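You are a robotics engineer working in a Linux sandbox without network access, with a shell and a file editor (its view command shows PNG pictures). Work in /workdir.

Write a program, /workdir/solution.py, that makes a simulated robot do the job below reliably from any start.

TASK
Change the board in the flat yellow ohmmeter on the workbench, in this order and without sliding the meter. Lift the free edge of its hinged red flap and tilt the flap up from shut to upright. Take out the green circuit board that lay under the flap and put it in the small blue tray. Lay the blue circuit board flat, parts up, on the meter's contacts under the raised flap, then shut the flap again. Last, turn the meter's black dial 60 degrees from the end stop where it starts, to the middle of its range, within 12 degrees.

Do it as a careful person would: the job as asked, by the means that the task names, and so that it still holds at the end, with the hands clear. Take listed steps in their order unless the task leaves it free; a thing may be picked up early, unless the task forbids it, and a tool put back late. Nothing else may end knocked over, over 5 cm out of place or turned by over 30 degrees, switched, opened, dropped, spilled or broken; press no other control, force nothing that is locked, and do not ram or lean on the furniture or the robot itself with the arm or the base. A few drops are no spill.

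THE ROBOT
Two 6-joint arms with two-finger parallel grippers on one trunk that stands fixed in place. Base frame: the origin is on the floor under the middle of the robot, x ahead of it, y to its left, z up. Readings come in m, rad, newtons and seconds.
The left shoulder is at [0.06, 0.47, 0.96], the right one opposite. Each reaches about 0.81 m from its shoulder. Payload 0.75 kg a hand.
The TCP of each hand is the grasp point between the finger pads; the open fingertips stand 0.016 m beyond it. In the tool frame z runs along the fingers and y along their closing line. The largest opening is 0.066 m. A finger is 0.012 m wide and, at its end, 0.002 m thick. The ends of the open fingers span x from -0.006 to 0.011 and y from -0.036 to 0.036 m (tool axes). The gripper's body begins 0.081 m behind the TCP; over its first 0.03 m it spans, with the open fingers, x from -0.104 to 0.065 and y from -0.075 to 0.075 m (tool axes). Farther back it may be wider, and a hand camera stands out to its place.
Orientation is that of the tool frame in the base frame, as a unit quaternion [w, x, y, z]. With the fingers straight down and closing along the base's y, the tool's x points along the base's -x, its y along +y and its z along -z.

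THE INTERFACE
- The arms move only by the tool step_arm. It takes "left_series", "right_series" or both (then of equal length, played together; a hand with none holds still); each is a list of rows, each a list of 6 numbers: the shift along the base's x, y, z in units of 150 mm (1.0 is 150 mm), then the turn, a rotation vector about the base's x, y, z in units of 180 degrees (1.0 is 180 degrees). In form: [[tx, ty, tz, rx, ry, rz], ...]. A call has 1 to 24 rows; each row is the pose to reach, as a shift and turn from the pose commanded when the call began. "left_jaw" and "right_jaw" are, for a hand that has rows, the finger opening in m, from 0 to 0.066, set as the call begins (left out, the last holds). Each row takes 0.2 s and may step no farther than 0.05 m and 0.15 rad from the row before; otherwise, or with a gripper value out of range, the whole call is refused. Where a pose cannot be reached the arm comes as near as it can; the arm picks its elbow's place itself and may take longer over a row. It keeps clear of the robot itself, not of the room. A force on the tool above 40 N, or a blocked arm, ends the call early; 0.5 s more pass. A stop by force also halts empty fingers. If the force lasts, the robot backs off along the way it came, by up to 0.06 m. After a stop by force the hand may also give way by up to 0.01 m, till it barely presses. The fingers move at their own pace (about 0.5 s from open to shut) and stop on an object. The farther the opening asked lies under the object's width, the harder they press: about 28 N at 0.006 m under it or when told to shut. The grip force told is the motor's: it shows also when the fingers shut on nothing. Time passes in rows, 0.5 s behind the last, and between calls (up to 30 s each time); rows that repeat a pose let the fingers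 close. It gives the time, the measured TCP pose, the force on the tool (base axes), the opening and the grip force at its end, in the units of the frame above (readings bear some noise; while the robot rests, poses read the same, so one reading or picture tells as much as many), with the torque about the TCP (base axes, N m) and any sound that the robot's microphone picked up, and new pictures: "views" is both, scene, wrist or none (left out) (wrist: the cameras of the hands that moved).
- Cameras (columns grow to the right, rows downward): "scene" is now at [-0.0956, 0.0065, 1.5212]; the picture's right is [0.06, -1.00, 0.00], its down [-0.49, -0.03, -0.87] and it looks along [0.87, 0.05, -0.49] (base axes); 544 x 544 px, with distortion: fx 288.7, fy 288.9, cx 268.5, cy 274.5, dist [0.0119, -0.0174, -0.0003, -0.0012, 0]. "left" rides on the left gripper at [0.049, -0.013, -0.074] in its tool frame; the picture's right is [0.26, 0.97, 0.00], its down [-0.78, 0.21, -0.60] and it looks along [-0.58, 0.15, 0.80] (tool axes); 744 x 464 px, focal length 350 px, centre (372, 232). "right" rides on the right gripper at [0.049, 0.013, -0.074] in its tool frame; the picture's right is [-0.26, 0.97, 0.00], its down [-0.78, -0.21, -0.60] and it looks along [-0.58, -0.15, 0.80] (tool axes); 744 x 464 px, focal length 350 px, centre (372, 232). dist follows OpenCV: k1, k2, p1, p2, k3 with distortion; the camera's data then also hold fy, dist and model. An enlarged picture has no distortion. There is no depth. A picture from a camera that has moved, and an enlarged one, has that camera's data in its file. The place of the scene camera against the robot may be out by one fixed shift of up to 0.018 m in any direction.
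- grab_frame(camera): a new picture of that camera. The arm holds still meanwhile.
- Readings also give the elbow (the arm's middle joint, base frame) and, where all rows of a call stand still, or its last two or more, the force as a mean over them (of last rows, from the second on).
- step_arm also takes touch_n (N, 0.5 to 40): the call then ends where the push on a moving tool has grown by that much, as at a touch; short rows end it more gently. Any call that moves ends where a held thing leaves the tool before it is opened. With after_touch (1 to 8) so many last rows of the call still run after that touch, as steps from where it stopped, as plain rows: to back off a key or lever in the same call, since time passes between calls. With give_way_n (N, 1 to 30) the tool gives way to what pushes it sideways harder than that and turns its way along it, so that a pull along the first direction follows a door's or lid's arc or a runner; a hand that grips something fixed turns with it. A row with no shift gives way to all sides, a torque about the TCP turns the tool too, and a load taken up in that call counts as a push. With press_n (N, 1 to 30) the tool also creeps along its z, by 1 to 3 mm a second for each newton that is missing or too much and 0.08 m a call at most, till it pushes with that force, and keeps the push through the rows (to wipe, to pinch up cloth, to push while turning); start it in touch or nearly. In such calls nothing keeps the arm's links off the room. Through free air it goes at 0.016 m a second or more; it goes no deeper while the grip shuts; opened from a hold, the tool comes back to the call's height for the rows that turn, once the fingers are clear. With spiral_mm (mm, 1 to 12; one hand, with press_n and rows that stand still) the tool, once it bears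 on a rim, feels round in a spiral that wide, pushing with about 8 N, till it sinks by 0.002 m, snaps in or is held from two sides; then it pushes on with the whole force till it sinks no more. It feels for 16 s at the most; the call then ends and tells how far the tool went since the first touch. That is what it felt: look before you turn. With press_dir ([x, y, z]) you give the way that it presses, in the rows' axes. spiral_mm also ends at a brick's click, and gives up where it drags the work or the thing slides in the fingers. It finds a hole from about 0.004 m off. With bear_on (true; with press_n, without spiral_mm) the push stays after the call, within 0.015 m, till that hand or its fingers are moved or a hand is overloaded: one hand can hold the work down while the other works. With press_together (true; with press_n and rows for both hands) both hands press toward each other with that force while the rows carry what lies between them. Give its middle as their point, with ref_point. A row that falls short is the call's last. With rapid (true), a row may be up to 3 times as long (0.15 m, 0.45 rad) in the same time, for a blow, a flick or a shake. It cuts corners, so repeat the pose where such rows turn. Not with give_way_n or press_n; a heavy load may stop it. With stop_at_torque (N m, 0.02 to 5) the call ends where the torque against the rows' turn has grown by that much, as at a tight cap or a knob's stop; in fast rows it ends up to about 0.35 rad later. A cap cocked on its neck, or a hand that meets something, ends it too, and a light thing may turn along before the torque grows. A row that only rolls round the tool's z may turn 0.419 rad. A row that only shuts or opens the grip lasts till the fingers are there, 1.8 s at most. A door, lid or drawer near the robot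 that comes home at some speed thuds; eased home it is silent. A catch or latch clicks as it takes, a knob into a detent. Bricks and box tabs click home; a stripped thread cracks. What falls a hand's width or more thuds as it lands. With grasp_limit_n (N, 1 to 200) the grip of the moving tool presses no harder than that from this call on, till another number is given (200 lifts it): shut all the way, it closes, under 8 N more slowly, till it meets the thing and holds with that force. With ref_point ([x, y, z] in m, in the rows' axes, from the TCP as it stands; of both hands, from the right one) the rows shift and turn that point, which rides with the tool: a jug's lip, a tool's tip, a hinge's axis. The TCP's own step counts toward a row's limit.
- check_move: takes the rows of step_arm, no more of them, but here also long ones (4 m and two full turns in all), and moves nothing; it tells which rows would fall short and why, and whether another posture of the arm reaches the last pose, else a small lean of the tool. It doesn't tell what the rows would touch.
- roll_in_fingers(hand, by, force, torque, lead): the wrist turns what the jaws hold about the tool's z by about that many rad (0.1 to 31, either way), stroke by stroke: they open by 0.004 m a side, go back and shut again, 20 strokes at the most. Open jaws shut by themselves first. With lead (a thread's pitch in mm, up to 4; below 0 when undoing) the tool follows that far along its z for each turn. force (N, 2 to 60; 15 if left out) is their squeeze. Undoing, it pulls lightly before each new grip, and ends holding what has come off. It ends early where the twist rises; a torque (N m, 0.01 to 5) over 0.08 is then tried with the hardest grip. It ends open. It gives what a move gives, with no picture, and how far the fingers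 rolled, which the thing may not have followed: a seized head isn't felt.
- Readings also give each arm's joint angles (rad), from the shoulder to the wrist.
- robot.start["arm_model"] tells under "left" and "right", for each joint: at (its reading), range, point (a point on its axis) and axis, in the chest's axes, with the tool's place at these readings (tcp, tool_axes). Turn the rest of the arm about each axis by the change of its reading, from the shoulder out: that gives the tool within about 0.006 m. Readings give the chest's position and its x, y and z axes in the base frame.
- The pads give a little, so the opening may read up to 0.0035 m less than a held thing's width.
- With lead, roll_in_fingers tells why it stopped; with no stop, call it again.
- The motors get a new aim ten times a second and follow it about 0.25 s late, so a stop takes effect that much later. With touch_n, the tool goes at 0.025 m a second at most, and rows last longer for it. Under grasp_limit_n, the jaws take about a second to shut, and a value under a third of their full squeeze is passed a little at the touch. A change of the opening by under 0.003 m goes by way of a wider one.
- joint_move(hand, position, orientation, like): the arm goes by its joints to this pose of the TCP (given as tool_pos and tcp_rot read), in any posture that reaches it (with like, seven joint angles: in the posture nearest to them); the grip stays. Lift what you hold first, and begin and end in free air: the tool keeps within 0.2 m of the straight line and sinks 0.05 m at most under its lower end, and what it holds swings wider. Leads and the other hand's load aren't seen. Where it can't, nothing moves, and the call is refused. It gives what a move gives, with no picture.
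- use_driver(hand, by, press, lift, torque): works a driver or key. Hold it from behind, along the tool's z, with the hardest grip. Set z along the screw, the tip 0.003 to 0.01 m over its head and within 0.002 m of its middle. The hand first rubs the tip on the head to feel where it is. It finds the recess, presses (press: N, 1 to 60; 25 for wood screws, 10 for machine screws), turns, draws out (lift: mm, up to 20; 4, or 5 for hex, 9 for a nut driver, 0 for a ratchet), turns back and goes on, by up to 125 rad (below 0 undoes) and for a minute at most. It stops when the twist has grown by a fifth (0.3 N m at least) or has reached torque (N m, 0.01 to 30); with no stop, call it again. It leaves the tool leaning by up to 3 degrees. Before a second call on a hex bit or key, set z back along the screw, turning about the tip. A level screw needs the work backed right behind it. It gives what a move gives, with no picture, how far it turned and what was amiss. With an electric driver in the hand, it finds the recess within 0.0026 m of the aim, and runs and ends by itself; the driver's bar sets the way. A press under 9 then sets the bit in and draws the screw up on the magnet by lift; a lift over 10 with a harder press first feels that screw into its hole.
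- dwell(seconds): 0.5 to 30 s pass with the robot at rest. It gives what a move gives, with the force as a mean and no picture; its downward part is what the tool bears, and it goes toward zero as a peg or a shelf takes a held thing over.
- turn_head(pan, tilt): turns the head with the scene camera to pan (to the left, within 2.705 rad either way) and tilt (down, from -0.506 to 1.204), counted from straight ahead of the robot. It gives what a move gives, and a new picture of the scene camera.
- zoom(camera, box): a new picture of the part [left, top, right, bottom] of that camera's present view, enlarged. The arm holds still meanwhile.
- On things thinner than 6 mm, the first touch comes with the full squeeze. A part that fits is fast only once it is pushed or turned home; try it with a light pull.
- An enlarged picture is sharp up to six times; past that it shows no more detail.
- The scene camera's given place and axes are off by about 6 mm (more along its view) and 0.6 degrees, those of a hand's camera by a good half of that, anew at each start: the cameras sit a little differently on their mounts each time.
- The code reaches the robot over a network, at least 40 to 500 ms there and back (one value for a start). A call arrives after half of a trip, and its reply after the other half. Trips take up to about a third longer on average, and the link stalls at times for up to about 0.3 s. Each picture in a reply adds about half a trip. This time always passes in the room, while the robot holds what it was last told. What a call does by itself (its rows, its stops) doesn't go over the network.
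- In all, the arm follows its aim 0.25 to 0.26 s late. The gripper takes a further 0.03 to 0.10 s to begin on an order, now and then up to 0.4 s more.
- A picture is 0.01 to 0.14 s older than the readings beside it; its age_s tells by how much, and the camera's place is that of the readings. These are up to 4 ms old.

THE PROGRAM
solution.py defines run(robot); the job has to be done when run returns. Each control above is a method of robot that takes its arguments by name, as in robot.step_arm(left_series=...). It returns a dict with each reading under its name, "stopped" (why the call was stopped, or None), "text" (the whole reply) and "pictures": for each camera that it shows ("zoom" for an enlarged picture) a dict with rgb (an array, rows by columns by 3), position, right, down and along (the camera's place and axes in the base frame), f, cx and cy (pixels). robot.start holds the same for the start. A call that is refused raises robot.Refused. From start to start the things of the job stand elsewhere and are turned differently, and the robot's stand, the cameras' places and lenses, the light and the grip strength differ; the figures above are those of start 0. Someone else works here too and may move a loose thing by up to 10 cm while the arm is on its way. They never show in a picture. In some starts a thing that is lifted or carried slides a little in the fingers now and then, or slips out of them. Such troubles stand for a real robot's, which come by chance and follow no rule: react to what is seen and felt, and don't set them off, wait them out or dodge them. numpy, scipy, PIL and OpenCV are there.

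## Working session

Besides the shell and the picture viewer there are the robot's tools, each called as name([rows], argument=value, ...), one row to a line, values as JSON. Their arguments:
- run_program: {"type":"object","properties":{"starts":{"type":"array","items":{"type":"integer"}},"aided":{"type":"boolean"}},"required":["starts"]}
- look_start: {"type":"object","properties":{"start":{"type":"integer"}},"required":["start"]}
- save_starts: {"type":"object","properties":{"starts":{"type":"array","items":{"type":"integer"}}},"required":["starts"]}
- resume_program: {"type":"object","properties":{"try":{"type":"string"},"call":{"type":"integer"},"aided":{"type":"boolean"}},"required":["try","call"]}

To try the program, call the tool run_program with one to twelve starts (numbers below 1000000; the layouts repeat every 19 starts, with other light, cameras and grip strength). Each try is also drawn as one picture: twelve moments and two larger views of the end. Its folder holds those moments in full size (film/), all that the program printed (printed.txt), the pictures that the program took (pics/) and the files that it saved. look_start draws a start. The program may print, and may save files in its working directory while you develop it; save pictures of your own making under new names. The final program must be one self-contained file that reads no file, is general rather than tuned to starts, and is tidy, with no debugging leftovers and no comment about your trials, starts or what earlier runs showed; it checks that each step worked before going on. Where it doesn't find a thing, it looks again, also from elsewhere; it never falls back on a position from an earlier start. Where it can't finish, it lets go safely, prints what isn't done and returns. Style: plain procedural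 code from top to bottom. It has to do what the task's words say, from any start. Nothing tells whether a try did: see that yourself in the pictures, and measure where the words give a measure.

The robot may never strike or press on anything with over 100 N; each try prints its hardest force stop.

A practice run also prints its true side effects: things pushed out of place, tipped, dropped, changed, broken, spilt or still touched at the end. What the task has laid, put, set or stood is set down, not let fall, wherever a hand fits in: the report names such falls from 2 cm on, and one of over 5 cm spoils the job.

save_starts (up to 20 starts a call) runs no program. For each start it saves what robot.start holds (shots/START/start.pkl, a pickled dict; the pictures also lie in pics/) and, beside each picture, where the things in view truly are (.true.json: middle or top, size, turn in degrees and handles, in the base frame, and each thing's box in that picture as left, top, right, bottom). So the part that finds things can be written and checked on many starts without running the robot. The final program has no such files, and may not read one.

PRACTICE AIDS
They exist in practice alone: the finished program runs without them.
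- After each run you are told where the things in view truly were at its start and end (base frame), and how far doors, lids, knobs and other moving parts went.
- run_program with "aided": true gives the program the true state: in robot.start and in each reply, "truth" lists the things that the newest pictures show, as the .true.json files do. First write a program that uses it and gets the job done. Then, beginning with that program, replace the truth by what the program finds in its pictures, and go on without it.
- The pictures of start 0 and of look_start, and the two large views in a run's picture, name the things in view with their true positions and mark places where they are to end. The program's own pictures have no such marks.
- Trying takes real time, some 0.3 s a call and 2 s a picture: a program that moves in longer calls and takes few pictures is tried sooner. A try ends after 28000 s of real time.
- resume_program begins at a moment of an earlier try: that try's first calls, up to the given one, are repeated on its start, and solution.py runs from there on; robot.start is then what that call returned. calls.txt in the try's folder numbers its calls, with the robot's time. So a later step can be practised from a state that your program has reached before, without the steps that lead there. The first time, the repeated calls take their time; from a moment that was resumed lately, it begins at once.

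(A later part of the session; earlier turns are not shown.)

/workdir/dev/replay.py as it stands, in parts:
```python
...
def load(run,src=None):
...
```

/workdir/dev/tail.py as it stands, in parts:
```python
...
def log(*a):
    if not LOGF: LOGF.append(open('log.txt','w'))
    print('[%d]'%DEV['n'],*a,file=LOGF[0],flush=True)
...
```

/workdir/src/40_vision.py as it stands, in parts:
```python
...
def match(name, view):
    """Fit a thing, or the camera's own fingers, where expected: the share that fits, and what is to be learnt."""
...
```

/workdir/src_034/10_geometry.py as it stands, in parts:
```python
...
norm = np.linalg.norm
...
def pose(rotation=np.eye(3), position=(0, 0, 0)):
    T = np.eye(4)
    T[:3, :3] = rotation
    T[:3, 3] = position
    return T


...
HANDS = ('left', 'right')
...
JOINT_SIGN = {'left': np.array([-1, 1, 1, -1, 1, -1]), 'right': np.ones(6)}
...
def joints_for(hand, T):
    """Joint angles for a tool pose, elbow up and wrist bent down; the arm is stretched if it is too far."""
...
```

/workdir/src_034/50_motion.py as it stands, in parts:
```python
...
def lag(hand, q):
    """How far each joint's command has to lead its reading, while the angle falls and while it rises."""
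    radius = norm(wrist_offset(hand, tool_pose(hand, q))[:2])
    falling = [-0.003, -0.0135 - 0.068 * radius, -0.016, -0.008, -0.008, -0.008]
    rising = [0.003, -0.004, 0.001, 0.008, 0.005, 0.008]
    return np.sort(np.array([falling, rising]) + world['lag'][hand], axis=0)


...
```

```bash
cd /workdir; cat src/50_motion.py src/85_dial.py
```

```text
# ---------------------------------------------------------------- reach and clearance

MACHINE_ZONES = ((0.135, 0.05), (0.155, 0.1), (0.185, 1.0))


def other_hand(hand):
    return HANDS[1 - HANDS.index(hand)]


def strain(hand, *poses):
    """How awkward the worst of these tool poses is for an arm; inf if one is out of its reach."""
    worst = 0.0
    for T in poses:
        T = shifted(T, -world['pose'][hand + ' base'][:3, 3])
        reach = norm(wrist_offset(hand, T))
        q = joints_for(hand, T) if reach < WRIST_REACH else None
        if q is None or (q < JOINT_LOW).any() or (q > JOINT_HIGH).any():
            return np.inf
        overreach = max(0, (reach - world['easy reach'][hand]) / 0.007)
        worst = max(worst, max(0, (reach - 0.57) / 0.02) ** 2 + overreach ** 2 + max(0, (0.45 - q[4]) / 0.2) ** 2)
    return worst


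def obstacles(skip=()):
    """The bench and the things on it as boxes, but for the named things and pieces."""
    boxes = [(inv(locate('bench')), np.array([-9, -9, -1.0]), np.array([9, 9, 0.0]))] if 'bench' not in skip else []
    for name in THINGS:
        if name in skip or not known(name):
            continue
        T = locate(name)
        groups = [(T, TRAY_WALLS if name == 'tray' else SHAPES[name])]
        if name == 'meter':
            groups.append((T @ flap_pose(world['flap']), FLAP_SHAPE))
        boxes += [(inv(frame), piece['points'].min(0), piece['points'].max(0))
                  for frame, pieces in groups for piece in pieces if piece['name'] not in skip]
    return boxes


def machine_zones():
    """Boxes round the machines at the back of the bench, from their distances behind the meter and their heights."""
    if not known('meter'):
        return []
    return [(inv(locate('meter')), np.array([back, -9, -1]), np.array([9, 9, top])) for back, top in MACHINE_ZONES]


def gap(points, boxes):
    """The least distance from points in the base frame to the boxes; below zero inside one."""
    least = np.inf
    for back, low, high in boxes:
        local = back[:3, :3] @ points.T + back[:3, 3:]
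        outside = np.maximum(low[:, None] - local, local - high[:, None])
        distance = norm(np.maximum(outside, 0), axis=0) + np.minimum(np.maximum.reduce(outside), 0)
        least = min(least, distance.min())
    return least


def hand_gap(T, opening, boxes):
    return gap(apply(T, hand_points(round(opening / MM))), boxes)


def clutter_cost(T):
    """A cost for a hand's body coming low over the small things on the bench, or in among the machines."""
    body = np.vstack([piece['points'] for piece in hand_shape(0)[4:]])
    height = apply(inv(locate('bench')) @ T, body)[:, 2].min()
    return 2 * room_cost(height, 0.02, 0.008) + 40 * max(0, 0.01 - hand_gap(T, 0.022, machine_zones()))


def gap_between_hands(T, opening, other_T, other_opening):
    points = apply(inv(other_T) @ T, hand_points(round(opening / MM)))
    return min((piece['planes'][:, :3] @ points.T + piece['planes'][:, 3:]).max(0).min()
               for piece in hand_shape(round(other_opening / MM)))


def room_cost(room, wanted, least):
    """No cost with the wanted room, a growing one with less, and inf under the least."""
    return np.inf if room < least else 3 * max(0, (wanted - room) / (wanted - least)) ** 2


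def cheapest(options, enough=40):
    """The best of (quick cost, function for a further cost, choice), as (cost, choice); else (inf, None)."""
    best = (np.inf, None)
    for cost, further, choice in sorted(options, key=lambda option: option[0]):
        if cost >= best[0] or enough == 0:
            break
        cost += further()
        enough -= cost < np.inf
        if cost < best[0]:
            best = (cost, choice)
    return best


# ---------------------------------------------------------------- moving the arms

def load_of(hand):
    return next((name for name in BOARDS if known(name) and world['parent'][name] == hand), None)


def readings_for(hand, T):
    return joints_for(hand, inv(locate(hand + ' base')) @ T) - world['joint error'][hand]


def lag(hand, q):
    """How far each joint's command has to lead its reading, while the angle falls and while it rises."""
    radius = norm(wrist_offset(hand, tool_pose(hand, q))[:2])
    falling = [-0.003, -0.0135 - 0.068 * radius, -0.016, -0.008, -0.008, -0.008]
    rising = [0.003, -0.004, 0.001, 0.008, 0.005, 0.008]
    return np.sort(np.array([falling, rising]) + world['lag'][hand], axis=0)


def jump(hand, q):
    """Go to these joint readings by the robot's own joint move, which also fixes the commanded pose anew."""
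    command = q + lag(hand, q).mean(0)
    T = tool_pose(hand, command)
    x, y, z, w = Rotation.from_matrix(T[:3, :3]).as_quat().tolist()
    note(world['robot'].joint_move(hand=hand, position=T[:3, 3].tolist(), orientation=[w, x, y, z],
                                   like=np.insert(command * JOINT_SIGN[hand], 2, 0).tolist()))
    world['command'][hand] = command


def play(hand, commands, opening=None, **options):
    """Send joint commands as rows. Raises InterruptedError if the arm is stopped or falls short."""
    rows = []
    for a, b in zip([world['command'][hand]] + commands, commands):
        step = pose_step(inv(tool_pose(hand, a)) @ tool_pose(hand, b))
        count = int(max(norm(step[3:]) / 0.045, norm(step[:3]) / 0.135)) + 1
        rows += [a + (b - a) * i / count for i in range(1, count + 1)]
    if opening is not None:
        options[hand + '_jaw'] = opening
    for first in range(0, len(rows), 24):
        origin = tool_pose(hand, world['command'][hand])
        targets = [tool_pose(hand, q) for q in rows[first:first + 24]]
        options[hand + '_series'] = [
            np.r_[(T[:3, 3] - origin[:3, 3]) / 0.15, pose_step(T @ inv(origin))[:3] / np.pi].tolist() for T in targets]
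        reply = note(world['robot'].step_arm(**options))
        world['command'][hand] = rows[first:first + 24][-1]
        if reply['stopped'] or 'out of reach' in reply['text']:
            trace('stop', hand, reply)
            if 'force' in reply['text'].split('\n')[0] and norm(wrist_offset(hand, locate(hand))) > 0.57:
                world['easy reach'][hand] -= 0.007
            jump(hand, joint_readings(hand))
            raise InterruptedError(hand)


def follow(hand, path, opening=None, free=True):
    """Lead an arm through joint readings, allowing for the friction of its joints. Free moves teach that friction."""
    q = joint_readings(hand)
    lead = world['command'][hand] - q
    commands = []
    for target in path:
        falling, rising = lag(hand, target)
        lead = np.clip(lead + (rising - falling) * (target - q) / 0.002, falling, rising)
        commands.append(target + lead)
        q = target
    play(hand, commands + commands[-1:], opening)
    if free:
        miss = np.clip(q - joint_readings(hand), -0.01, 0.01)
        direction = np.array([lead == falling, lead == rising])
        world['lag'][hand] = np.clip(world['lag'][hand] + direction * miss, -0.02, 0.02)
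    trace('move', hand, q)


def glide(hand, *poses, stride=0.012, opening=None, free=True):
    """Move the tool along straight legs through these true poses, one stride in each row."""
    path = between([locate(hand), *poses], stride, 4 * stride)
    follow(hand, [readings_for(hand, T) for T in path], opening, free)


def close_in(hand, T, start, tolerance=0.0028):
    """Glide to a pose. Friction spoils small corrections, so after a miss go back to the start and come again."""
    for misses in range(3):
        if misses:
            glide(hand, start)
        glide(hand, T, stride=0.005)
        if norm(locate(hand)[:3, 3] - T[:3, 3]) < tolerance:
            return


def set_opening(hand, opening):
    """Move only the fingers, and give the opening that they come to."""
    play(hand, [world['command'][hand]] * 4, opening)
    return world['reply'][hand + '_opening']


def swing_path(hand, poses):
    """Joint readings along legs that are straight in the joints."""
    marks = [joint_readings(hand)] + [readings_for(hand, T) for T in poses]
    path = []
    for a, b in zip(marks, marks[1:]):
        distance = norm(tool_pose(hand, a)[:3, 3] - tool_pose(hand, b)[:3, 3])
        count = int(max(distance / 0.028, np.abs(b - a).max() / 0.1)) + 1
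        path += [a + (b - a) * i / count for i in range(1, count + 1)]
    return path


def travel(hand, goal, opening=WIDE_OPEN):
    """Take an empty hand to a pose in free air, by the shortest way that keeps clear."""
    start = locate(hand)
    boxes, zones, other = obstacles(), machine_zones(), other_hand(hand)
    other_pose = locate(other)

    def room(T):
        between_hands = gap_between_hands(T, opening, other_pose, opening_mm(other) * MM)
        return np.array([min(hand_gap(T, opening, boxes), between_hands), hand_gap(T, opening, zones)])

    def drawn_in(T, rise, pull):
        outward = np.r_[wrist_offset(hand, T)[:2], 0]
        return shifted(T, rise * UP - pull * outward / norm(outward))

    wanted = np.minimum(0.025, np.minimum(room(start), room(goal)) - 0.003)
    best = (np.inf, None)
    detours = sorted(itertools.product((0.03, 0.06, 0.1, 0.15, 0.2), (0.02, 0.06, 0.1, 0.16)), key=sum)
    for rise, pull in [(0, 0)] + detours:
        stations = [T for T in (drawn_in(start, rise, pull), drawn_in(goal, rise, pull)) if strain(hand, T) < np.inf]
        path = swing_path(hand, stations * (rise > 0) + [goal])
        base = locate(hand + ' base')
        least = np.min([room(base @ tool_pose(hand, q + world['joint error'][hand])) for q in path], axis=0)
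        if least[0] >= min(wanted[0], 0.003):
            best = min(best, ((wanted - least).max(), path), key=lambda entry: entry[0])
        if best[0] <= 0:
            break
    if best[1] is None:
        raise RuntimeError(f'the {hand} hand finds no clear way')
    world['lag'][hand] *= 0.5
    follow(hand, best[1], opening)


def plan_carry(hand, start, goal):
    """The stations on a held board's way between two tool poses: as low as the things allow, if need be round them."""
    points = np.vstack([hand_points(opening_mm(hand)), apply(world['pose'][load_of(hand)], BOARD_POINTS)])
    boxes = obstacles(skip=(load_of(hand),))
    back = locate('meter')[:3, 0]

    def room(*poses):
        return min(gap(apply(T, points), boxes) for T in [poses[0]] + between(poses, 0.008, 0.1))

    def further(stations):
        cost = strain(hand, *between([start, *stations], 0.012, 0.1)[1:])
        if cost == np.inf or any(room(end, station) < min(0.005, room(end) - 0.002)
                                 for end, station in ((start, stations[0]), (goal, stations[-1]))):
            return np.inf
        return cost / 4 + room_cost(room(*stations), 0.016, 0.004)

    options = []
    for rise, pull in itertools.product((0, 0.008, 0.016, 0.03, 0.05, 0.08, 0.12), (0, 0.015, 0.03, 0.05)):
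        height = max(start[2, 3], goal[2, 3]) + rise
        first, last = [shifted(T, (height - T[2, 3]) * UP - pull * back) for T in (start, goal)]
        behind = (first[:3, 3] - last[:3, 3]) @ back
        ways = [(0, [first, last])]
        if abs(behind) > 0.03:
            corner = (first if behind > 0 else last)[:3, 3] - abs(behind) * back
            step = pose_step(inv(first) @ last)
            ways += [(0.3, [first, pose((first @ small_pose(share * step))[:3, :3], corner), last])
                     for share in (0, 0.5, 1)]
        options += [(40 * rise + 30 * pull + cost, functools.partial(further, way), way) for cost, way in ways]
    return cheapest(options)[1]


def carry(hand, goal):
    stations = plan_carry(hand, locate(hand), goal)
    if stations is None:
        raise RuntimeError(f'the {hand} hand finds no clear way for the board')
    glide(hand, *stations, goal, stride=0.015)


def rest_pose(hand):
    """Folded near its shoulder, out of the head's view of the work."""
    outward = 1 if hand == 'left' else -1
    facing = bearing(locate('head')[:3, 2])
    waist = facing + 0.15 * outward if outward * facing < 0.5 else facing - 1.3 * outward
    return tool_pose(hand, np.array([np.clip(waist, -0.6, 0.6), -0.55, 1.9, 0, 1.6, 0]))


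def withdraw(hand):
    if load_of(hand) is None and norm(locate(hand)[:3, 3] - rest_pose(hand)[:3, 3]) > 0.05:
        travel(hand, rest_pose(hand))


def hold_aside(hand, place, distance):
    """Whether a held board could be taken along the bench to this distance from a place, toward the hand's own side."""
    T = locate(hand)
    along = locate('meter')[:3, 1] * (1 if hand == 'left' else -1)
    rise = max(0, locate('bench')[2, 3] + 0.07 - T[2, 3])
    goal = shifted(T, ((place - T[:3, 3]) @ along + distance) * along + rise * UP)
    stations = plan_carry(hand, T, goal)
    if stations is not None:
        glide(hand, *stations, stride=0.015)
    return stations is not None


def get_clear(hand, ways_tried=0):
    """After a stop: lift a held board a little, or let go and draw the fingers back, or else in or up."""
    T, name = locate(hand), load_of(hand)
    if name is not None and opening_mm(hand) >= 3:
        ways = [0.01 * UP, -0.015 * T[:3, 2], np.zeros(3)]
    else:
        if name is not None:
            world['lost'].add(name)
            attach(name, 'bench', locate(name), LEANING)
        set_opening(hand, min(WIDE_OPEN, opening_mm(hand) * MM + 0.012))
        outward = np.r_[wrist_offset(hand, T)[:2], 0]
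        ways = [-0.04 * T[:3, 2], -0.04 * outward / norm(outward), 0.03 * UP]
    glide(hand, shifted(T, ways[ways_tried]), stride=0.008)


def attempt(action, *arguments):
    """Do an action. If an arm is stopped in it, get that arm clear; the caller then sees how things stand."""
    for ways_tried in range(4):
        try:
            return action(*arguments)
        except InterruptedError as stop:
            action, arguments = get_clear, (stop.args[0], ways_tried)
    raise RuntimeError(f'the {arguments[0]} arm is stuck')


# ---------------------------------------------------------------- the dial
# Its mark sweeps from 60 degrees left of the meter's x axis to 60 degrees right of it.

DIAL_MIDDLE = 0.0
KNOB_OPENING = 0.044


def knob_pose(azimuth, tilt):
    axes = pointing(azimuth, tilt)
    return locate('meter') @ pose(axes, KNOB - axes @ [0.0034, 0, 0.007])


def plan_stroke(turn):
    """A grip on the knob for as much of this turn as one stroke can do: (hand, azimuth, tilt, the stroke's turn)."""
    boxes = obstacles(skip=('knob', 'stem', 'body', 'display'))
    options = []
    for hand, azimuth, tilt, strokes in itertools.product(HANDS, rad(np.arange(-180, 180, 5)), TILTS, (1, 2, 3)):
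        arc = [knob_pose(azimuth + share * turn / strokes, tilt) for share in np.linspace(0, 1, 4)]
        poses = arc + [backed_off(arc[0], 0.05), backed_off(arc[-1], 0.05)]
        options.append((strain(hand, *poses) + tilt_cost(tilt) / 2 + 2 * strokes, lambda poses=poses: room_cost(
            min(hand_gap(T, KNOB_OPENING, boxes) for T in poses), 0.014, 0.005), (hand, azimuth, tilt, turn / strokes)))
    plan = cheapest(options)[1]
    if plan is None:
        raise RuntimeError('the dial is out of reach')
    return plan


def stroke_dial(turn):
    hand, azimuth, tilt, turn = plan_stroke(turn)
    withdraw(other_hand(hand))
    travel(hand, backed_off(knob_pose(azimuth, tilt), 0.05))
    if not look(hand, 'meter'):
        return
    glide(hand, backed_off(knob_pose(azimuth, tilt), 0.02), opening=KNOB_OPENING)
    if not look(hand, 'meter'):
        return
    close_in(hand, knob_pose(azimuth, tilt), backed_off(knob_pose(azimuth, tilt), 0.02), 0.002)
    if 0.022 < set_opening(hand, 0) < 0.032:
        arc = azimuth + np.linspace(0, turn, int(abs(turn) / rad(3)) + 2)[1:]
        glide(hand, *[knob_pose(angle, tilt) for angle in arc], stride=0.015, free=False)
    set_opening(hand, KNOB_OPENING)
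    glide(hand, backed_off(locate(hand), 0.05), stride=0.01)


def set_dial(goal):
    for strokes in range(7):
        turn = wrap(goal - measure_dial())
        if abs(turn) < rad(6.5 if strokes < 4 else 9):
            return
        if strokes < 6:
            attempt(stroke_dial, turn)
    raise RuntimeError(f'the dial stays {abs(np.degrees(turn)):.0f} degrees off')
```

```bash
cd /workdir; cat dev/tail.py; cat dev/lg.sh; ls runs/*/calls.pkl | wc -l; W=170 dev/lg.sh 040_start290 | tail -60
```

```text
# ================= dev only
import pickle, time, os
np.set_printoptions(precision=1,suppress=True,linewidth=170)
DEV={'n':0,'log':[],'k':0}
def overlay(name,view,T):
    im=view['rgb'][...,::-1].copy()
    P=outline(view,pieces_of(name)[:4] if name in HANDS else pieces_of(name),[] if name in HANDS else bystanders(name,view),T,3)[0]
    if len(P):
      for u in project(view,apply(T,P)):
        if abs(u).max()<5000: cv2.circle(im,(int(round(u[0])),int(round(u[1]))),0,(255,255,0),-1)
    return im
LOGF=[]
def log(*a):
    if not LOGF: LOGF.append(open('log.txt','w'))
    print('[%d]'%DEV['n'],*a,file=LOGF[0],flush=True)
def trace(kind,*a):
    if kind=='sight':
        name,view,T,share,surprise,step=a
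        log('  sight %-6s %-13s share %.2f surprise %.1f'%(name,view['camera'],share,surprise),step*1000)
        if name not in HANDS: cv2.imwrite('o%03d_%s_%s.jpg'%(DEV['n'],name,view['camera'][0]),overlay(name,view,T))
    elif kind=='move':
        hand,q=a; r=world['reply']
        log('move',hand,'at',locate(hand)[:3,3]*1000,'miss',(tool_pose(hand,joint_readings(hand))[:3,3]-tool_pose(hand,q)[:3,3])*1000,'dq',(joint_readings(hand)-q)*1000,'F',r[hand+'_contact_force'],'open',r[hand+'_opening'])
    elif kind=='stop': log('STOP',a[0],a[1]['stopped'],a[1]['text'][:300]); print('STOP',DEV['n'],a[1]['stopped'])
    elif kind=='flap': log('  flap share %.2f angle %.1f edge %.1f'%(a[1],np.degrees(a[2]),a[3]))
    elif kind=='dial': log('  dial max %.0f med %.0f conc %.2f angle %.1f'%(a[1].max(),np.median(a[1]),abs(a[2]),np.degrees(np.angle(a[2]))))
    elif kind=='done': snap('step%d'%a[0])
    else: log(kind,*a)
class Rec:
    def __init__(s,r): s.r=r; s.start=r.start; s.Refused=r.Refused
    def __getattr__(s,k):
        def f(**a):
            o=getattr(s.r,k)(**a); DEV['n']+=1; DEV['log'].append((k,a,o))
            for l in o['text'].split('\n'):
                if any(w in l for w in('sound','left the','slip','itself','short')): log('TEXT',l)
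            return o
        return f
def show():
    log(*['%s@%s %s y%d t%d'%(n,world['parent'][n],np.round(locate(n)[:3,3]*1000).astype(int),np.degrees(bearing(locate(n)[:3,0])),np.degrees(np.arccos(min(1,locate(n)[2,2])))) for n in THINGS if known(n)])
def snap(tag):
    show(); log('SNAP',tag); pickle.dump((DEV['n'],{k:v for k,v in world.items() if k!='robot'}),open('snap_%s.pkl'%tag,'wb'))
def restore(robot,path):
    DEV['n'],w=pickle.load(open(path,'rb')); world.clear(); world.update(w); world['robot']=robot
def devrun(robot,body):
    robot=Rec(robot)
    try: body(robot)
    finally:
        pickle.dump((robot.start,DEV['log']),open('calls.pkl','wb')); print('calls',DEV['n'],'cpu',round(time.process_time()))
#!/bin/bash
# usage: lg.sh rundir [from [to]]
sed -e 's/ dq .* F / F /' -e 's/\[array.*//' -e 's/ camera */ /' -e 's/  */ /g' /workdir/runs/$1/log.txt | awk -v a=${2:-0} -v b=${3:-9999} '{n=substr($1,2)+0} n>=a&&n<=b' | cut -c1-${W:-170}
90
[70] move right at [ 615.4 -104.1 874.2] miss [-1.3 0.8 -0.1] F [-23.8, -11.9, 0.4] open 0.0065
[71] sight meter right share 0.86 surprise 0.3 [-1.2 -0.6 -2.4 0.5 0. -0.2]
[71] sight blue right share 0.69 surprise 2.0 [-10.5 2.5 -4.2 2.9 -0.9 1.1]
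[72] sight meter right share 0.86 surprise 0.6 [-0.3 -0.2 -0. 0.1 0.1 0.2]
[72] doubt right ('meter',) 0.5897662490420197
[73] move right at [ 617.7 -102.6 860.3] miss [ 0.1 -0.5 -0. ] F [4.7, 2.7, 5.8] open 0.0065
[74] move right at [ 618.9 -102.6 853.6] miss [ 1.3 -0.6 0.3] F [-0.2, -1.0, 6.0] open 0.0065
[76] move right at [ 605. -126.4 891.1] miss [-0.2 -0.3 -4.4] F [23.8, 12.0, -3.8] open 0.0225
[77] sight meter right share 0.81 surprise 1.0 [ 1.6 -1.8 -2.9 0.6 0.2 1.2]
[77] sight blue right share 0.78 surprise 1.7 [ -2. -17.2 -14.8 -0.3 1.8 0.3]
[77] doubt right ('meter', 'blue') 0.6907216415694512
[77] meter@bench [604 -26 798] y0 t0 tray@bench [642 188 798] y103 t0 green@tray [651 190 802] y14 t0 blue@meter [606 -75 833] y-90 t0
[77] SNAP step3
[78] sight meter scene share 0.81 surprise 0.1 [-0. -0. 0.4 0. 0. 0. ]
[78] flap share 0.89 angle 92.5 edge 14.8
[80] move right at [ 634.7 -142. 961.8] miss [ 0.7 -1. 1.8] F [-20.6, -5.5, 1.6] open 0.0658
[81] sight right right share 0.85 surprise 0.3 [-0.3 0.1 0.8 0. 0. -0. ]
[81] sight meter right share 0.80 surprise 0.7 [ 2.1 -1.7 -3.9 0.7 -0.5 -0.5]
[81] doubt right ('meter',) 1.3870018835139153
[82] move right at [ 642. -125.1 950.9] miss [ 1.8 -1.8 -2.3] F [-22.4, -8.8, 1.6] open 0.04
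[83] sight meter right share 0.76 surprise 0.7 [ 1.2 1.1 -1.4 -0.5 0.1 -0. ]
[83] doubt right ('meter',) 1.1407988135409257
[84] move right at [ 645.4 -111.4 948.6] miss [ 0.5 -1.2 0.5] F [-21.7, -8.7, 2.5] open 0.04
[85] move right at [650.5 -88. 938.2] miss [-2.5 0.1 -1.5] F [-23.5, -11.2, 3.2] open 0.04
[87] move right at [582.7 -85.7 866.8] miss [1.1 2.3 3.2] F [-16.5, -8.2, 7.3] open 0.0244
[88] move right at [580.2 -88.2 867.9] miss [-1. -0.1 -2.9] F [16.8, 7.4, -9.3] open 0.0285
[89] move right at [ 560.1 -139.8 888.8] miss [-1.7 1.2 -2.5] F [10.5, 5.4, -9.4] open 0.0285
[90] sight meter scene share 0.87 surprise 0.1 [-0.2 -0.2 0.3 0.1 0. -0. ]
[90] flap share 0.82 angle -0.5 edge 8.5
[90] meter@bench [604 -26 799] y0 t0 tray@bench [641 188 798] y103 t0 green@tray [651 190 802] y14 t0 blue@meter [606 -75 833] y-90 t0
[90] SNAP step4
[91] move right at [ 277.9 -512.6 1119.7] miss [-2.7 -0.1 3.2] F [9.7, -1.8, 7.9] open 0.066
[92] sight meter scene share 0.92 surprise 0.2 [-0.4 -0.1 -0.3 0. 0. -0.1]
[92] dial max 184 med 51 conc 1.00 angle 59.8
[93] move left at [542.5 22.8 887.1] miss [-2.4 -3. -2.1] F [-12.1, 16.2, 2.9] open 0.0659
[94] sight left left share 0.75 surprise 0.6 [ 1.1 0.5 1.3 -0.1 0. 0.1]
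[94] sight meter left share 0.90 surprise 0.6 [-1.4 0.8 -3.6 0.4 -0.2 1.9]
[94] doubt left ('meter',) 0.8287185754442334
[95] move left at [565.9 23.6 866.8] miss [ 0.2 1.4 -1.3] F [-15.7, 16.5, 3.5] open 0.0442
[96] sight meter left share 0.79 surprise 0.8 [ 0.7 -2.2 -0.6 -0.2 0.3 -0.6]
[96] doubt left ('meter',) 0.6686753523145145
[97] move left at [579.6 21.8 854.5] miss [0.1 1.9 0.4] F [-17.2, 20.2, 2.9] open 0.0442
[98] move left at [566. 25.3 865.1] miss [ 0.5 2.9 -3.2] F [18.8, -23.1, -5.6] open 0.0442
[99] move left at [578.6 19.1 854.8] miss [-0.8 -0.7 0.7] F [-17.7, 20.6, 2.8] open 0.0442
[101] move left at [581.4 20.1 853.7] miss [ 0.3 -1.7 -0.4] F [-23.0, 13.2, 2.9] open 0.0273
[103] move left at [571.2 52.9 889.7] miss [ 0.3 -1.8 -0.1] F [21.5, -14.6, -5.3] open 0.0443
[104] move left at [ 281.8 494.8 1119.6] miss [-1.6 0.3 3.2] F [9.9, 1.8, 5.0] open 0.0659
[105] sight meter scene share 0.93 surprise 1.5 [ 0.2 0.1 -11.6 0.9 -0.6 0.1]
[105] dial max 183 med 50 conc 1.00 angle 1.2
[105] meter@bench [605 -26 799] y0 t0 tray@bench [641 189 799] y104 t0 green@tray [651 190 803] y14 t0 blue@meter [606 -76 833] y-91 t0
[105] SNAP step5
[106] sight meter scene share 0.94 surprise 0.3 [-0.2 0.1 -1.3 0.4 0. -0. ]
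[106] dial max 190 med 50 conc 1.00 angle 1.1
[107] sight meter scene share 0.88 surprise 0.2 [-0. -0.2 0. -0.2 -0.1 0. ]
[107] flap share 0.81 angle -1.5 edge 9.5
[108] sight tray scene share 0.80 surprise 0.5 [-1.2 1. -3.3 -0.3 -0.2 -0.4]
[109] sight green scene share 0.72 surprise 0.9 [-1.9 2.6 6.6 -2.4 0.2 0.2]
[110] sight blue scene share 0.68 surprise 0.9 [ 2. 2.3 23. -0.3 0.6 -0.2]
[110] meter@bench [605 -26 799] y0 t0 tray@bench [641 188 799] y103 t0 green@tray [649 189 803] y14 t0 blue@meter [607 -76 833] y-90 t0
[110] SNAP step6
```

```bash
cd /workdir; cat src/30_belief.py src/90_run.py; cat dev/replay.py; cat dev/hyst.py | head -60
```

```text
# ---------------------------------------------------------------- what is known about the world
# Each frame hangs from a parent and has six uncertain numbers: a small turn and shift, or, for a hand,
# the errors of its six joint readings.

FRAMES = HANDS + ('left base', 'right base', 'left camera', 'right camera', 'scene camera', 'head', 'bench') + THINGS
BENCH_HEIGHT_GUESS = 0.8
LYING = (0.004, 0.004, 0.12, 0.008, 0.008, 0.0005)
PROPPED = (0.03, 0.03, 0.12, 0.008, 0.008, 0.0015)
LEANING = (0.15, 0.15, 0.15, 0.012, 0.012, 0.008)
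ANYWHERE = np.array([0, 0, 0, 0.08, 0.08, 0])
NUDGED = np.array([0, 0, 0.03, 0.003, 0.003, 0])
JOINT_DRIFT = np.array([0.003, 0.003, 0.003, 0.012, 0.006, 0.012])

world = {}


def block(name):
    return slice(6 * FRAMES.index(name), 6 * FRAMES.index(name) + 6)


def joint_readings(hand):
    return np.delete(world['reply'][hand + '_joint angles'], 2) * JOINT_SIGN[hand]


def locate(name, tweak=None):
    """The pose of a frame in the base frame, optionally with one frame's numbers changed a little."""
    if name is None:
        return np.eye(4)
    step = tweak[1] if tweak and tweak[0] == name else None
    if name in HANDS:
        q = joint_readings(name) + world['joint error'][name]
        return locate(name + ' base', tweak) @ tool_pose(name, q if step is None else q + step)
    T = locate(world['parent'][name], tweak) @ world['pose'][name]
    return T if step is None else T @ small_pose(step)


def lineage(name):
    if name is None:
        return []
    return [name] + lineage(name + ' base' if name in HANDS else world['parent'][name])


def attach(name, parent, T, spread):
    """Start afresh on a frame: it hangs from this parent, at the pose T in the base frame."""
    world['parent'][name] = parent
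    world['pose'][name] = inv(locate(parent)) @ T
    world['covariance'][block(name)] = 0
    world['covariance'][:, block(name)] = 0
    loosen(name, spread)


def loosen(name, spread):
    world['covariance'][block(name), block(name)] += np.diag(np.square(spread))


def known(name):
    return name in world['pose']


def relative(observer, name):
    """The pose of one frame seen from another, and how it changes with the uncertain numbers."""
    T = inv(locate(observer)) @ locate(name)
    jacobian = np.zeros((6, 6 * len(FRAMES)))
    for frame in set(lineage(observer)) ^ set(lineage(name)):
        for i, step in enumerate(np.eye(6) * 1e-5):
            change = inv(T) @ inv(locate(observer, (frame, step))) @ locate(name, (frame, step))
            jacobian[:, block(frame).start + i] = pose_step(change) / 1e-5
    return T, jacobian


def doubt(hand, name):
    """The likely error of a hand's place against a thing."""
    jacobian = relative(name, hand)[1][3:]
    return np.sqrt(np.trace(jacobian @ world['covariance'] @ jacobian.T))


def correct(jacobian, prior, step, information):
    """Take in a measured change of a relative pose."""
    gain = world['covariance'] @ jacobian.T @ inv(prior)
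    world['covariance'] -= gain @ (prior - inv(inv(prior) + information)) @ gain.T
    change = gain @ step
    for name in FRAMES:
        if name in HANDS:
            world['joint error'][name] = world['joint error'][name] + change[block(name)]
        elif known(name):
            world['pose'][name] = world['pose'][name] @ small_pose(change[block(name)])


def note(reply):
    """Keep the newest readings. An arm's errors are less sure the farther it has moved."""
    before = {hand: joint_readings(hand) for hand in HANDS}
    world['reply'] = reply
    for hand in HANDS:
        moved = np.abs(joint_readings(hand) - before[hand])
        loosen(hand, JOINT_DRIFT * np.sqrt(0.5 * moved + 0.5 * moved.max()))
        loosen(hand + ' base', np.array([0, 0, 0, 1, 1, 1]) * MM * np.sqrt(moved.max()))
    return reply


def camera_pose(picture):
    u, _, v = np.linalg.svd(np.c_[picture['right'], picture['down'], picture['along']])
    return pose(u @ v, picture['position'])


def begin(robot):
    start = robot.start
    world.clear()
    world.update({'robot': robot, 'reply': start, 'parent': {}, 'pose': {}, 'flap': 0.0, 'flap shut': True,
                  'covariance': np.zeros((6 * len(FRAMES),) * 2), 'joint error': {}, 'command': {}, 'lag': {},
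                  'easy reach': dict.fromkeys(HANDS, 0.585), 'lost': set(), 'sought': set()})
    for hand in HANDS:
        world['joint error'][hand] = np.zeros(6)
        world['command'][hand] = joint_readings(hand)
        world['lag'][hand] = np.zeros((2, 6))
        attach(hand + ' base', None, np.eye(4), (0, 0, 0, 0.002, 0.002, 0.002))
        loosen(hand, (0.02, 0.02, 0.02, 0.045, 0.03, 0.045))
        attach(hand + ' camera', hand, camera_pose(start['pictures'][hand]), (0.005,) * 3 + (0.003,) * 3)
    attach('head', None, camera_pose(start['pictures']['scene']), np.zeros(6))
    attach('scene camera', 'head', locate('head'), (0.01,) * 3 + (0.012,) * 3)
    attach('bench', None, pose(position=BENCH_HEIGHT_GUESS * UP), (0.002, 0.002, 0, 0, 0, 0.02))


def opening_mm(hand):
    return max(0, round(world['reply'][hand + '_opening'] / MM))


def pieces_of(name):
    """The pieces of a thing or a hand as it now stands, in its own frame. Only a shut flap serves as a landmark."""
    if name in HANDS:
        return hand_shape(opening_mm(name))
    if name != 'meter':
        return SHAPES[name]
    flap = [moved_part(piece, flap_pose(world['flap'])) for piece in FLAP_SHAPE]
    return SHAPES['meter'] + [piece if world['flap shut'] else {**piece, 'colour': None} for piece in flap]


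# ---------------------------------------------------------------- the job

def survey():
    face(world['robot'].start['head pan, tilt'][0], 0.75)
    for hand in HANDS:
        jump(hand, readings_for(hand, rest_pose(hand)))
    find('meter')
    to_meter = locate('meter')[:3, 3] - locate('head')[:3, 3]
    face(bearing(to_meter), np.arctan2(-to_meter[2], norm(to_meter[:2])))
    attach('green', 'meter', locate('meter') @ pose(rot_z(-np.pi / 2), PAD), (0.004, 0.004, 0.05, 0.003, 0.003, 0.0003))
    world['lost'] |= {'tray', 'blue'}
    attempt(find_lost)
    for hand in HANDS:
        attempt(get_bearings, hand)


def check_all():
    """Draw both hands back and look the finished work over."""
    if abs(wrap(measure_dial() - DIAL_MIDDLE)) > rad(10):
        raise RuntimeError('the dial is off the middle')
    if measure_flap() > rad(4):
        raise RuntimeError('the flap is not shut')
    for name in ('tray',) + BOARDS:
        loosen(name, NUDGED)
        if not sight(name, scene_view(locate(name)[:3, 3])):
            find(name)
        if name in BOARDS and not in_place(name, 2):
            raise RuntimeError(f'the {NOUN[name]} is out of its place')


def let_go(hand):
    """Set down what a hand still holds in a safe place, and draw the hand back."""
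    for _ in range(4):
        name = load_of(hand)
        if name is not None and holds(hand, name):
            board = plan_laying(name, hand, grip_of(name), spare_places(name))[1]
            if board is None:
                raise RuntimeError(f'there is no safe place for the {NOUN[name]}')
            lay(name, hand, board, 'meter')
    if load_of(hand) is not None or opening_mm(hand) < 60:
        get_clear(hand)
    withdraw(hand)


def succeeds(step):
    """Do a step of the job. If it fails in any way, say why, let go and draw the hands back."""
    try:
        step()
        return True
    except Exception as trouble:
        print(f'Trouble: {trouble}.')
    for hand in HANDS:
        try:
            attempt(let_go, hand)
        except Exception as trouble:
            print(f'The {hand} hand could not be drawn back: {trouble}.')
    return False


def run(robot):
    steps = [('find the things', survey),
             ('raise the flap', lambda: set_flap(UPRIGHT, rad(9))),
             ('put the green board in the tray', lambda: move_board('green')),
             ('lay the blue board on the contacts', lambda: move_board('blue')),
             ('shut the flap', lambda: set_flap(0.0, SHUT)),
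             ('turn the dial', lambda: set_dial(DIAL_MIDDLE)),
             ('confirm the result', check_all)]
    begin(robot)
    for number, (_, step) in enumerate(steps):
        if not any(succeeds(step) for _ in range(3)):
            print(f"Not done: {', '.join(words for words, _ in steps[number:])}.")
            return
        trace('done', number)
    print('The board is changed and the dial is set.')
"""Replays a recorded try offline: the same program, fed the recorded replies."""
import sys,pickle,glob,os
def load(run,src=None):
    d=glob.glob('/workdir/runs/%s*'%run)[0]; g={'__name__':'x'}
    exec(compile(open(src or d+'/solution.py').read(),'solution.py','exec'),g)
    start,L=pickle.load(open(d+'/calls.pkl','rb'))
    class Done(BaseException): pass
    class R:
        Refused=type('Refused',(Exception,),{})
        def __init__(s,stop): s.start=start; s.i=0; s.stop=stop
        def __getattr__(s,k):
            def f(**a):
                if s.i>=len(L) or g['DEV']['n']>=s.stop: raise Done()
                kk,aa,o=L[s.i]; s.i+=1; assert kk==k,(s.i,kk,k); return o
            return f
    def go(stop):
        os.makedirs('/tmp/rp',exist_ok=True); os.chdir('/tmp/rp')
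        try: g['body'](g.get('Drop',g['Rec'])(R(stop)))
        except Done: pass
        os.chdir('/workdir')
    return g,go,L
import sys; sys.path.insert(0,'dev')
from base1 import *
from plot import *
L=pickle.load(open(sys.argv[1],'rb')); h=sys.argv[2]
np.set_printoptions(precision=4,suppress=True,linewidth=150)
Q=[];C=[];T=[]
for hh,c,r in L:
    if hh!=h: continue
    q=qread(r,h); qc=ik(h,c[0],c[1],q); p,R,J=fk(h,q,True)
    Q.append(q);C.append(qc);T.append(J.T@np.r_[r[h+'_contact_force'],r[h+'_moment']])
Q,C,T=map(np.array,(Q,C,T))
rows=[[],[],[]]
for j in range(6):
    e=(C-Q)[1:,j]; dq=np.diff(Q[:,j])
    rows[0].append(panel([(np.clip(dq,-0.06,0.06),e)],'e vs dq %d'%j,w=260))
    rows[1].append(panel([(e,T[1:,j])],'tau vs e',w=260)); print(j,np.polyfit(e,T[1:,j],1))
    rows[2].append(panel([(np.clip(dq,-0.06,0.06),T[1:,j])],'tau vs dq',w=260))
grid(rows,'/tmp/a.png')
```

```bash
cd /workdir; ls runs/039_start290 | head -20; cat runs/039_start290/printed.txt; sed -n 1,5p runs/039_start290/calls.txt | cut -c1-250; for d in runs/*/calls.pkl; do dirname $d; done | tr '\n' ' '; cat src/10_geometry.py
```

```text
calls.txt
film
film.png
pics
printed.txt
solution.py
The board is changed and the dial is set.
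1 1.2 s turn_head
2 3.6 s joint_move
3 5.9 s joint_move
4 6.1 s grab_frame
5 6.5 s zoom
runs/007_start0 runs/008_start0 runs/010_start0 runs/011_start1 runs/013_start40 runs/013_start41 runs/013_start42 runs/013_start43 runs/013_start44 runs/013_start45 runs/013_start46 runs/013_start47 runs/013_start48 runs/013_start49 runs/013_start50 runs/013_start51 runs/014_start15 runs/015_start64 runs/015_start65 runs/016_start64 runs/016_start65 runs/016_start66 runs/016_start67 runs/018_start88 runs/019_start64 runs/019_start89 runs/019_start90 runs/019_start92 runs/019_start93 runs/020_start113 runs/020_start88 runs/020_start92 runs/020_start95 runs/020_start96 runs/021_start114 runs/021_start115 runs/021_start116 runs/021_start117 runs/021_start118 runs/021_start119 runs/022_start116 runs/023_start120 runs/023_start121 runs/023_start122 runs/023_start123 runs/023_start124 runs/023_start125 runs/023_start126 runs/023_start127 runs/023_start128 runs/023_start129 runs/023_start130 runs/023_start131 runs/024_start132 runs/024_start133 runs/024_start134 runs/024_start135 runs/024_start136 runs/024_start137 runs/025_start134 runs/025_start137 runs/025_start138 runs/025_start139 runs/025_start153 runs/027_start204 runs/029_start204 runs/031_start212 runs/031_start213 runs/031_start214 runs/031_start215 runs/031_start216 runs/031_start217 runs/031_start218 runs/031_start219 runs/031_start220 runs/031_start221 runs/031_start222 runs/031_start223 runs/032_start224 runs/032_start225 runs/032_start229 runs/032_start230 runs/033_start231 runs/033_start237 runs/033_start242 runs/033_start244 runs/036_start263 runs/036_start268 runs/040_start284 runs/040_start290 """Change the board in the ohmmeter: raise the flap, swap the boards, shut the flap, set the dial.

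Everything is located by fitting outline models to the camera pictures. One Kalman filter holds the poses
of the things together with the errors of the arms' joint readings and of the cameras' mounts.
Lengths are in metres and angles in radians, except where a name or a table says otherwise.
"""
import functools
import itertools

import cv2
import numpy as np
from scipy.spatial import ConvexHull
from scipy.spatial.transform import Rotation

inv = np.linalg.inv
norm = np.linalg.norm
rad = np.radians
MM = 0.001
UP = np.array([0.0, 0.0, 1.0])


# ---------------------------------------------------------------- poses

def pose(rotation=np.eye(3), position=(0, 0, 0)):
    T = np.eye(4)
    T[:3, :3] = rotation
    T[:3, 3] = position
    return T


def rot_y(a):
    c, s = np.cos(a), np.sin(a)
    return np.array([[c, 0, s], [0, 1, 0], [-s, 0, c]])


def rot_z(a):
    c, s = np.cos(a), np.sin(a)
    return np.array([[c, -s, 0], [s, c, 0], [0, 0, 1]])


def small_pose(step):
    """The pose given by a rotation vector and a shift, six numbers in all."""
    return pose(cv2.Rodrigues(np.array(step[:3], float))[0], step[3:])


def pose_step(T):
    return np.r_[Rotation.from_matrix(T[:3, :3]).as_rotvec(), T[:3, 3]]


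def apply(T, points):
    return np.asarray(points, float) @ T[:3, :3].T + T[:3, 3]


def shifted(T, shift):
    return pose(T[:3, :3], T[:3, 3] + shift)


def backed_off(T, distance):
    return shifted(T, -distance * T[:3, 2])


def bearing(vector):
    return np.arctan2(vector[1], vector[0])


def wrap(angle, period=2 * np.pi):
    return (angle + period / 2) % period - period / 2


def between(poses, stride, turn):
    """Poses along the straight legs from the first pose to the last, in steps no larger than given."""
    path = []
    for A, B in zip(poses, poses[1:]):
        step = pose_step(inv(A) @ B)
        count = max(1, int(np.ceil(max(norm(step[3:]) / stride, norm(step[:3]) / turn))))
        path += [A @ small_pose(step * i / count) for i in range(1, count + 1)]
    return path


def pointing(azimuth, tilt):
    """Tool axes with the fingers leaning from straight down toward an azimuth and closing level."""
    return rot_z(azimuth) @ rot_y(np.pi - tilt)


# ---------------------------------------------------------------- arms

HANDS = ('left', 'right')
SHOULDER = {'left': np.array([0.06, 0.47, 0.96]), 'right': np.array([0.06, -0.47, 0.96])}
JOINT_SIGN = {'left': np.array([-1, 1, 1, -1, 1, -1]), 'right': np.ones(6)}
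UPPER_ARM = np.array([0.05955, 0.0, 0.3])
FOREARM = 0.3
HAND_LENGTH = 0.1997
WRIST_REACH = 0.598
JOINT_LOW = np.array([-2.9, -1.6, 0.3, -2.9, 0.12, -2.9])
JOINT_HIGH = np.array([2.9, 1.18, 2.9, 2.9, 2.1, 2.9])
WIDE_OPEN = 0.066


def tool_pose(hand, q):
    upper = rot_z(q[0]) @ rot_y(q[1])
    lower = upper @ rot_y(q[2])
    axes = lower @ rot_z(q[3]) @ rot_y(q[4]) @ rot_z(q[5])
    return pose(axes, SHOULDER[hand] + upper @ UPPER_ARM + FOREARM * lower[:, 2] + HAND_LENGTH * axes[:, 2])


def wrist_offset(hand, T):
    return T[:3, 3] - HAND_LENGTH * T[:3, 2] - SHOULDER[hand]


def joints_for(hand, T):
    """Joint angles for a tool pose, elbow up and wrist bent down; the arm is stretched if it is too far."""
    wrist = wrist_offset(hand, T)
    upper = norm(UPPER_ARM)
    crook = np.arctan2(UPPER_ARM[0], UPPER_ARM[2])
    bend = np.arccos(np.clip((wrist @ wrist - upper ** 2 - FOREARM ** 2) / (2 * upper * FOREARM), -1, 0.997))
    waist = bearing(wrist)
    lift = np.arctan2(norm(wrist[:2]), wrist[2]) - np.arctan2(FOREARM * np.sin(bend), upper + FOREARM * np.cos(bend))
    W = (rot_z(waist) @ rot_y(lift + bend)).T @ T[:3, :3]
    return np.array([waist, lift - crook, bend + crook, np.arctan2(W[1, 2], W[0, 2]),
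                     np.arccos(np.clip(W[2, 2], -1, 1)), np.arctan2(W[2, 1], -W[2, 0])])
```

```bash
cd /workdir; cat > dev/dialstat.py <<'EOF'
import glob,re,sys,numpy as np
np.set_printoptions(precision=1,suppress=True,linewidth=200)
def vec(s): return np.array([float(x) for x in s.split()])
for d in sorted(glob.glob('runs/*/log.txt')):
    if int(d[5:8])<int(sys.argv[1]): continue
    L=open(d).read().split('\n')
    i=[k for k,l in enumerate(L) if 'SNAP step4' in l]
    if not i: continue
    out=[];cur=[]
    for l in L[i[0]:]:
        m=re.match(r'\[(\d+)\] move (\w+) at \[(.*?)\] miss \[(.*?)\] dq \[(.*?)\] F .* open ([\d.]+)',l)
        if not m: continue
        op=float(m[6]); miss=vec(m[4])
        if 0.04<op<0.05: cur.append('%.1f'%np.linalg.norm(miss))
        elif op<0.035: cur.append('ARC %.1f'%np.linalg.norm(miss[:2]))
        elif cur: out.append(' '.join(cur)); cur=[]
    print(d[5:-8],' | '.join(out))
EOF
python3 dev/dialstat.py 19
```

```text
019_start64 1.6 3.2 5.8 2.1 2.5 0.7 ARC 0.4 0.9
019_start89 1.0 0.9 ARC 1.0 1.9 | 1.3 0.9 ARC 1.5 0.4
019_start90 1.8 3.1 6.8 1.3 ARC 1.7 5.0
019_start93 3.5 2.5 5.7 1.9 ARC 2.5 2.7
020_start113 4.8 1.7 ARC 0.6 2.8 | 2.5 1.7 ARC 1.2 4.6 | 1.4 1.8 ARC 1.1 3.3
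020_start88 1.6 1.7 ARC 1.7 2.4 | 2.6 1.0 ARC 1.3 2.4 | 1.4 1.0 ARC 0.9 3.8
020_start92 1.1 1.1 ARC 0.5 0.7 | 3.8 0.7 ARC 0.8 7.3
020_start95 3.1 3.2 4.1 3.0 1.3 2.0 ARC 0.9 2.4
020_start96 1.1 0.8 ARC 0.9 1.1
021_start114 1.3 1.9 ARC 1.0 4.4
021_start115 0.6 1.6 ARC 1.3 2.3
021_start117 3.0 3.1 5.9 4.4 0.9 2.3 ARC 2.1 1.1
021_start118 3.7 0.4 ARC 1.2 4.9
021_start119 1.9 2.5 3.2 3.8 2.9 1.7 ARC 1.2 1.4
023_start120 2.7 0.9 ARC 1.8 5.5
023_start121 3.2 3.3 3.7 2.5 1.7 0.7 ARC 0.9 2.8
023_start122 1.2 2.1 5.0 1.5 ARC 1.4 2.7 | 2.2 2.2 0.9 1.4 ARC 0.5 1.4
023_start123 3.6 1.7 ARC 0.6 3.8 | 0.8 1.8 ARC 0.9 2.9
023_start124 3.8 1.6 ARC 1.8 8.0
023_start125 2.9 0.5 ARC 0.5 6.9
023_start126 2.7 2.1 3.1 1.2 ARC 0.8 0.8 | 2.7 2.2 2.7 2.9 1.7 1.0 ARC 0.1 1.8
023_start127 2.4 0.7 ARC 0.5 0.8 | 1.9 0.4 ARC 0.1 2.2
023_start128 2.2 0.9 ARC 1.1 4.9 | 3.3 1.2 ARC 0.6 6.1
023_start129 0.6 3.0 6.3 1.7 ARC 0.9 4.6 | 3.7 1.4 ARC 0.9 3.3
023_start130 1.7 1.4 ARC 1.8 6.6
023_start131 4.2 1.1 ARC 0.4 7.3
024_start132 3.0 1.3 ARC 1.7 6.8 | 1.1 2.0 ARC 0.4 1.4 | 1.2 1.5 ARC 0.4 4.9
024_start133 3.7 0.2 ARC 1.1 5.4
024_start135 1.6 0.3 ARC 1.3 5.1
024_start136 1.8 2.1 3.7 2.4 0.7 3.0 ARC 1.0 2.3
025_start134 1.9 1.8 ARC 4.4 1.9
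025_start137 3.6 3.6 5.4 3.9 3.9 4.7 ARC 0.7 2.1
025_start138 2.8 2.2 4.7 1.1 ARC 0.9 2.4
025_start139 4.3 2.1 5.0 1.0 ARC 3.3 3.0
025_start153 2.8 1.4 ARC 1.4 3.0
027_start204 3.9 1.0 ARC 2.3 4.8
031_start212 3.1 1.0 ARC 3.0 3.5
031_start213 1.9 2.6 4.9 1.5 ARC 1.1 3.1
031_start214 1.1 1.7 ARC 0.3 6.1
031_start215 0.8 2.0 ARC 4.8 6.6
031_start216 2.1 1.0 ARC 2.0 5.2
031_start217 5.0 1.5 ARC 1.5 2.7 | 2.0 2.4 2.0 1.0 ARC 0.9 0.6
031_start218 4.3 1.3 ARC 1.6 4.7 | 1.9 0.9 ARC 0.2 1.7
031_start219 1.6 1.4 ARC 0.5 5.9
031_start220 1.9 2.7 7.1 2.6 2.9 2.1 ARC 3.5 2.1
031_start221 2.2 1.7 ARC 0.3 6.0 | 1.4 2.1 2.3 0.8 ARC 0.8 1.3
031_start222 2.3 0.4 ARC 0.5 6.5 | 3.4 2.1 1.8 1.9 ARC 2.1 1.0
031_start223 3.6 1.2 ARC 0.8 5.5 | 4.0 2.2 6.1 1.8 ARC 2.2 1.4
032_start225 2.2 1.2 ARC 0.3 5.6
032_start229 0.8 1.4 ARC 0.7 2.6
032_start230 1.8 1.4 ARC 0.8 6.0
033_start231 1.0 2.2 5.4 1.9 ARC 2.1 2.9
033_start237 3.2 3.1 5.8 3.5 3.7 2.6 ARC 1.0 0.7 | 1.1 1.9 ARC 1.2 2.8
033_start242 2.2 0.9 ARC 0.9 3.1
033_start244 0.7 1.6 ARC 1.6 4.6 | 1.2 0.8 ARC 0.0 1.5
036_start263 1.9 1.9 ARC 1.1 5.0 | 2.2 1.7 ARC 0.6 2.9
036_start268 2.4 1.0 ARC 1.5 5.3
040_start284 2.3 1.4 ARC 0.9 4.9 | 2.8 2.4 4.6 1.6 ARC 1.8 2.1 | 2.9 2.3 2.1 2.2 4.1 2.9 ARC 3.1 1.5
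040_start290 1.9 1.9 4.3 1.3 ARC 1.7 1.8
```

```bash
cd /workdir; cat > dev/lagdata.py <<'EOF'
import glob,pickle,sys,numpy as np
exec(open('src/10_geometry.py').read())
out=[]
for f in sorted(glob.glob('runs/*/calls.pkl')):
    if int(f[5:8])<19: continue
    start,L=pickle.load(open(f,'rb'))
    rd=lambda r,h: np.delete(r[h+'_joint angles'],2)*JOINT_SIGN[h]
    cmd={}; prev=start
    for n,(k,a,o) in enumerate(L):
        if k=='joint_move':
            w,x,y,z=a['orientation']; cmd[a['hand']]=pose(Rotation.from_quat([x,y,z,w]).as_matrix(),a['position'])
        elif k=='step_arm':
            for h in HANDS:
                if h+'_series' in a and h in cmd:
                    T0=cmd[h]; Q=[joints_for(h,T0)]
                    for row in a[h+'_series']:
                        T=pose(Rotation.from_rotvec(np.array(row[3:])*np.pi).as_matrix()@T0[:3,:3],T0[:3,3]+0.15*np.array(row[:3])); Q.append(joints_for(h,T))
                    cmd[h]=T
                    out.append(dict(run=f[5:-10],n=n+1,hand=h,Q=np.array(Q),q0=rd(prev,h),q=rd(o,h),stopped=o['stopped'],opening=o[h+'_opening'],F=np.array(o[h+'_contact_force']),M=np.array(o[h+'_moment'])))
        prev=o
pickle.dump(out,open('/tmp/lag.pkl','wb')); print(len(out))
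EOF
time python3 dev/lagdata.py; cat dev/plot.py
```

```text
import numpy as np, cv2
def panel(series,title='',w=300,h=240,line=False):
    im=np.full((h,w,3),255,np.uint8)
    X=np.concatenate([s[0] for s in series]);Y=np.concatenate([s[1] for s in series])
    x0,x1,y0,y1=X.min(),X.max()+1e-9,Y.min(),Y.max()+1e-9
    fx=lambda x:int(10+(x-x0)/(x1-x0)*(w-20)); fy=lambda y:int(h-20-(y-y0)/(y1-y0)*(h-45))
    if x0<0<x1: cv2.line(im,(fx(0),20),(fx(0),h-15),(190,190,190))
    if y0<0<y1: cv2.line(im,(0,fy(0)),(w,fy(0)),(190,190,190))
    for s,c in zip(series,[(200,0,0),(0,0,220),(0,150,0),(0,0,0)]):
        P=[(fx(x),fy(y)) for x,y in zip(*s)]
        for p in P: cv2.circle(im,p,2,c,-1)
        if line: cv2.polylines(im,[np.array(P)],False,c)
    cv2.putText(im,'%s y[%.3g,%.3g]'%(title,y0,y1),(3,12),0,0.4,(0,0,0)); cv2.putText(im,'x[%.3g,%.3g]'%(x0,x1),(3,h-4),0,0.4,(0,0,0))
    cv2.rectangle(im,(0,0),(w-1,h-1),(0,0,0))
    return im
def grid(rows,out): cv2.imwrite(out,np.vstack([np.hstack(r) for r in rows]))Traceback (most recent call last):
  File "/workdir/dev/lagdata.py", line 19, in <module>
    out.append(dict(run=f[5:-10],n=n+1,hand=h,Q=np.array(Q),q0=rd(prev,h),q=rd(o,h),stopped=o['stopped'],opening=o[h+'_opening'],F=np.array(o[h+'_contact_force']),M=np.array(o[h+'_moment'])))
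                                                               ~~^^^^^^^^
  File "/workdir/dev/lagdata.py", line 7, in <lambda>
    rd=lambda r,h: np.delete(r[h+'_joint angles'],2)*JOINT_SIGN[h]
                             ~^^^^^^^^^^^^^^^^^^^
KeyError: 'left_joint angles'

real	0m1.375s
user	0m0.731s
sys	0m0.157s
```

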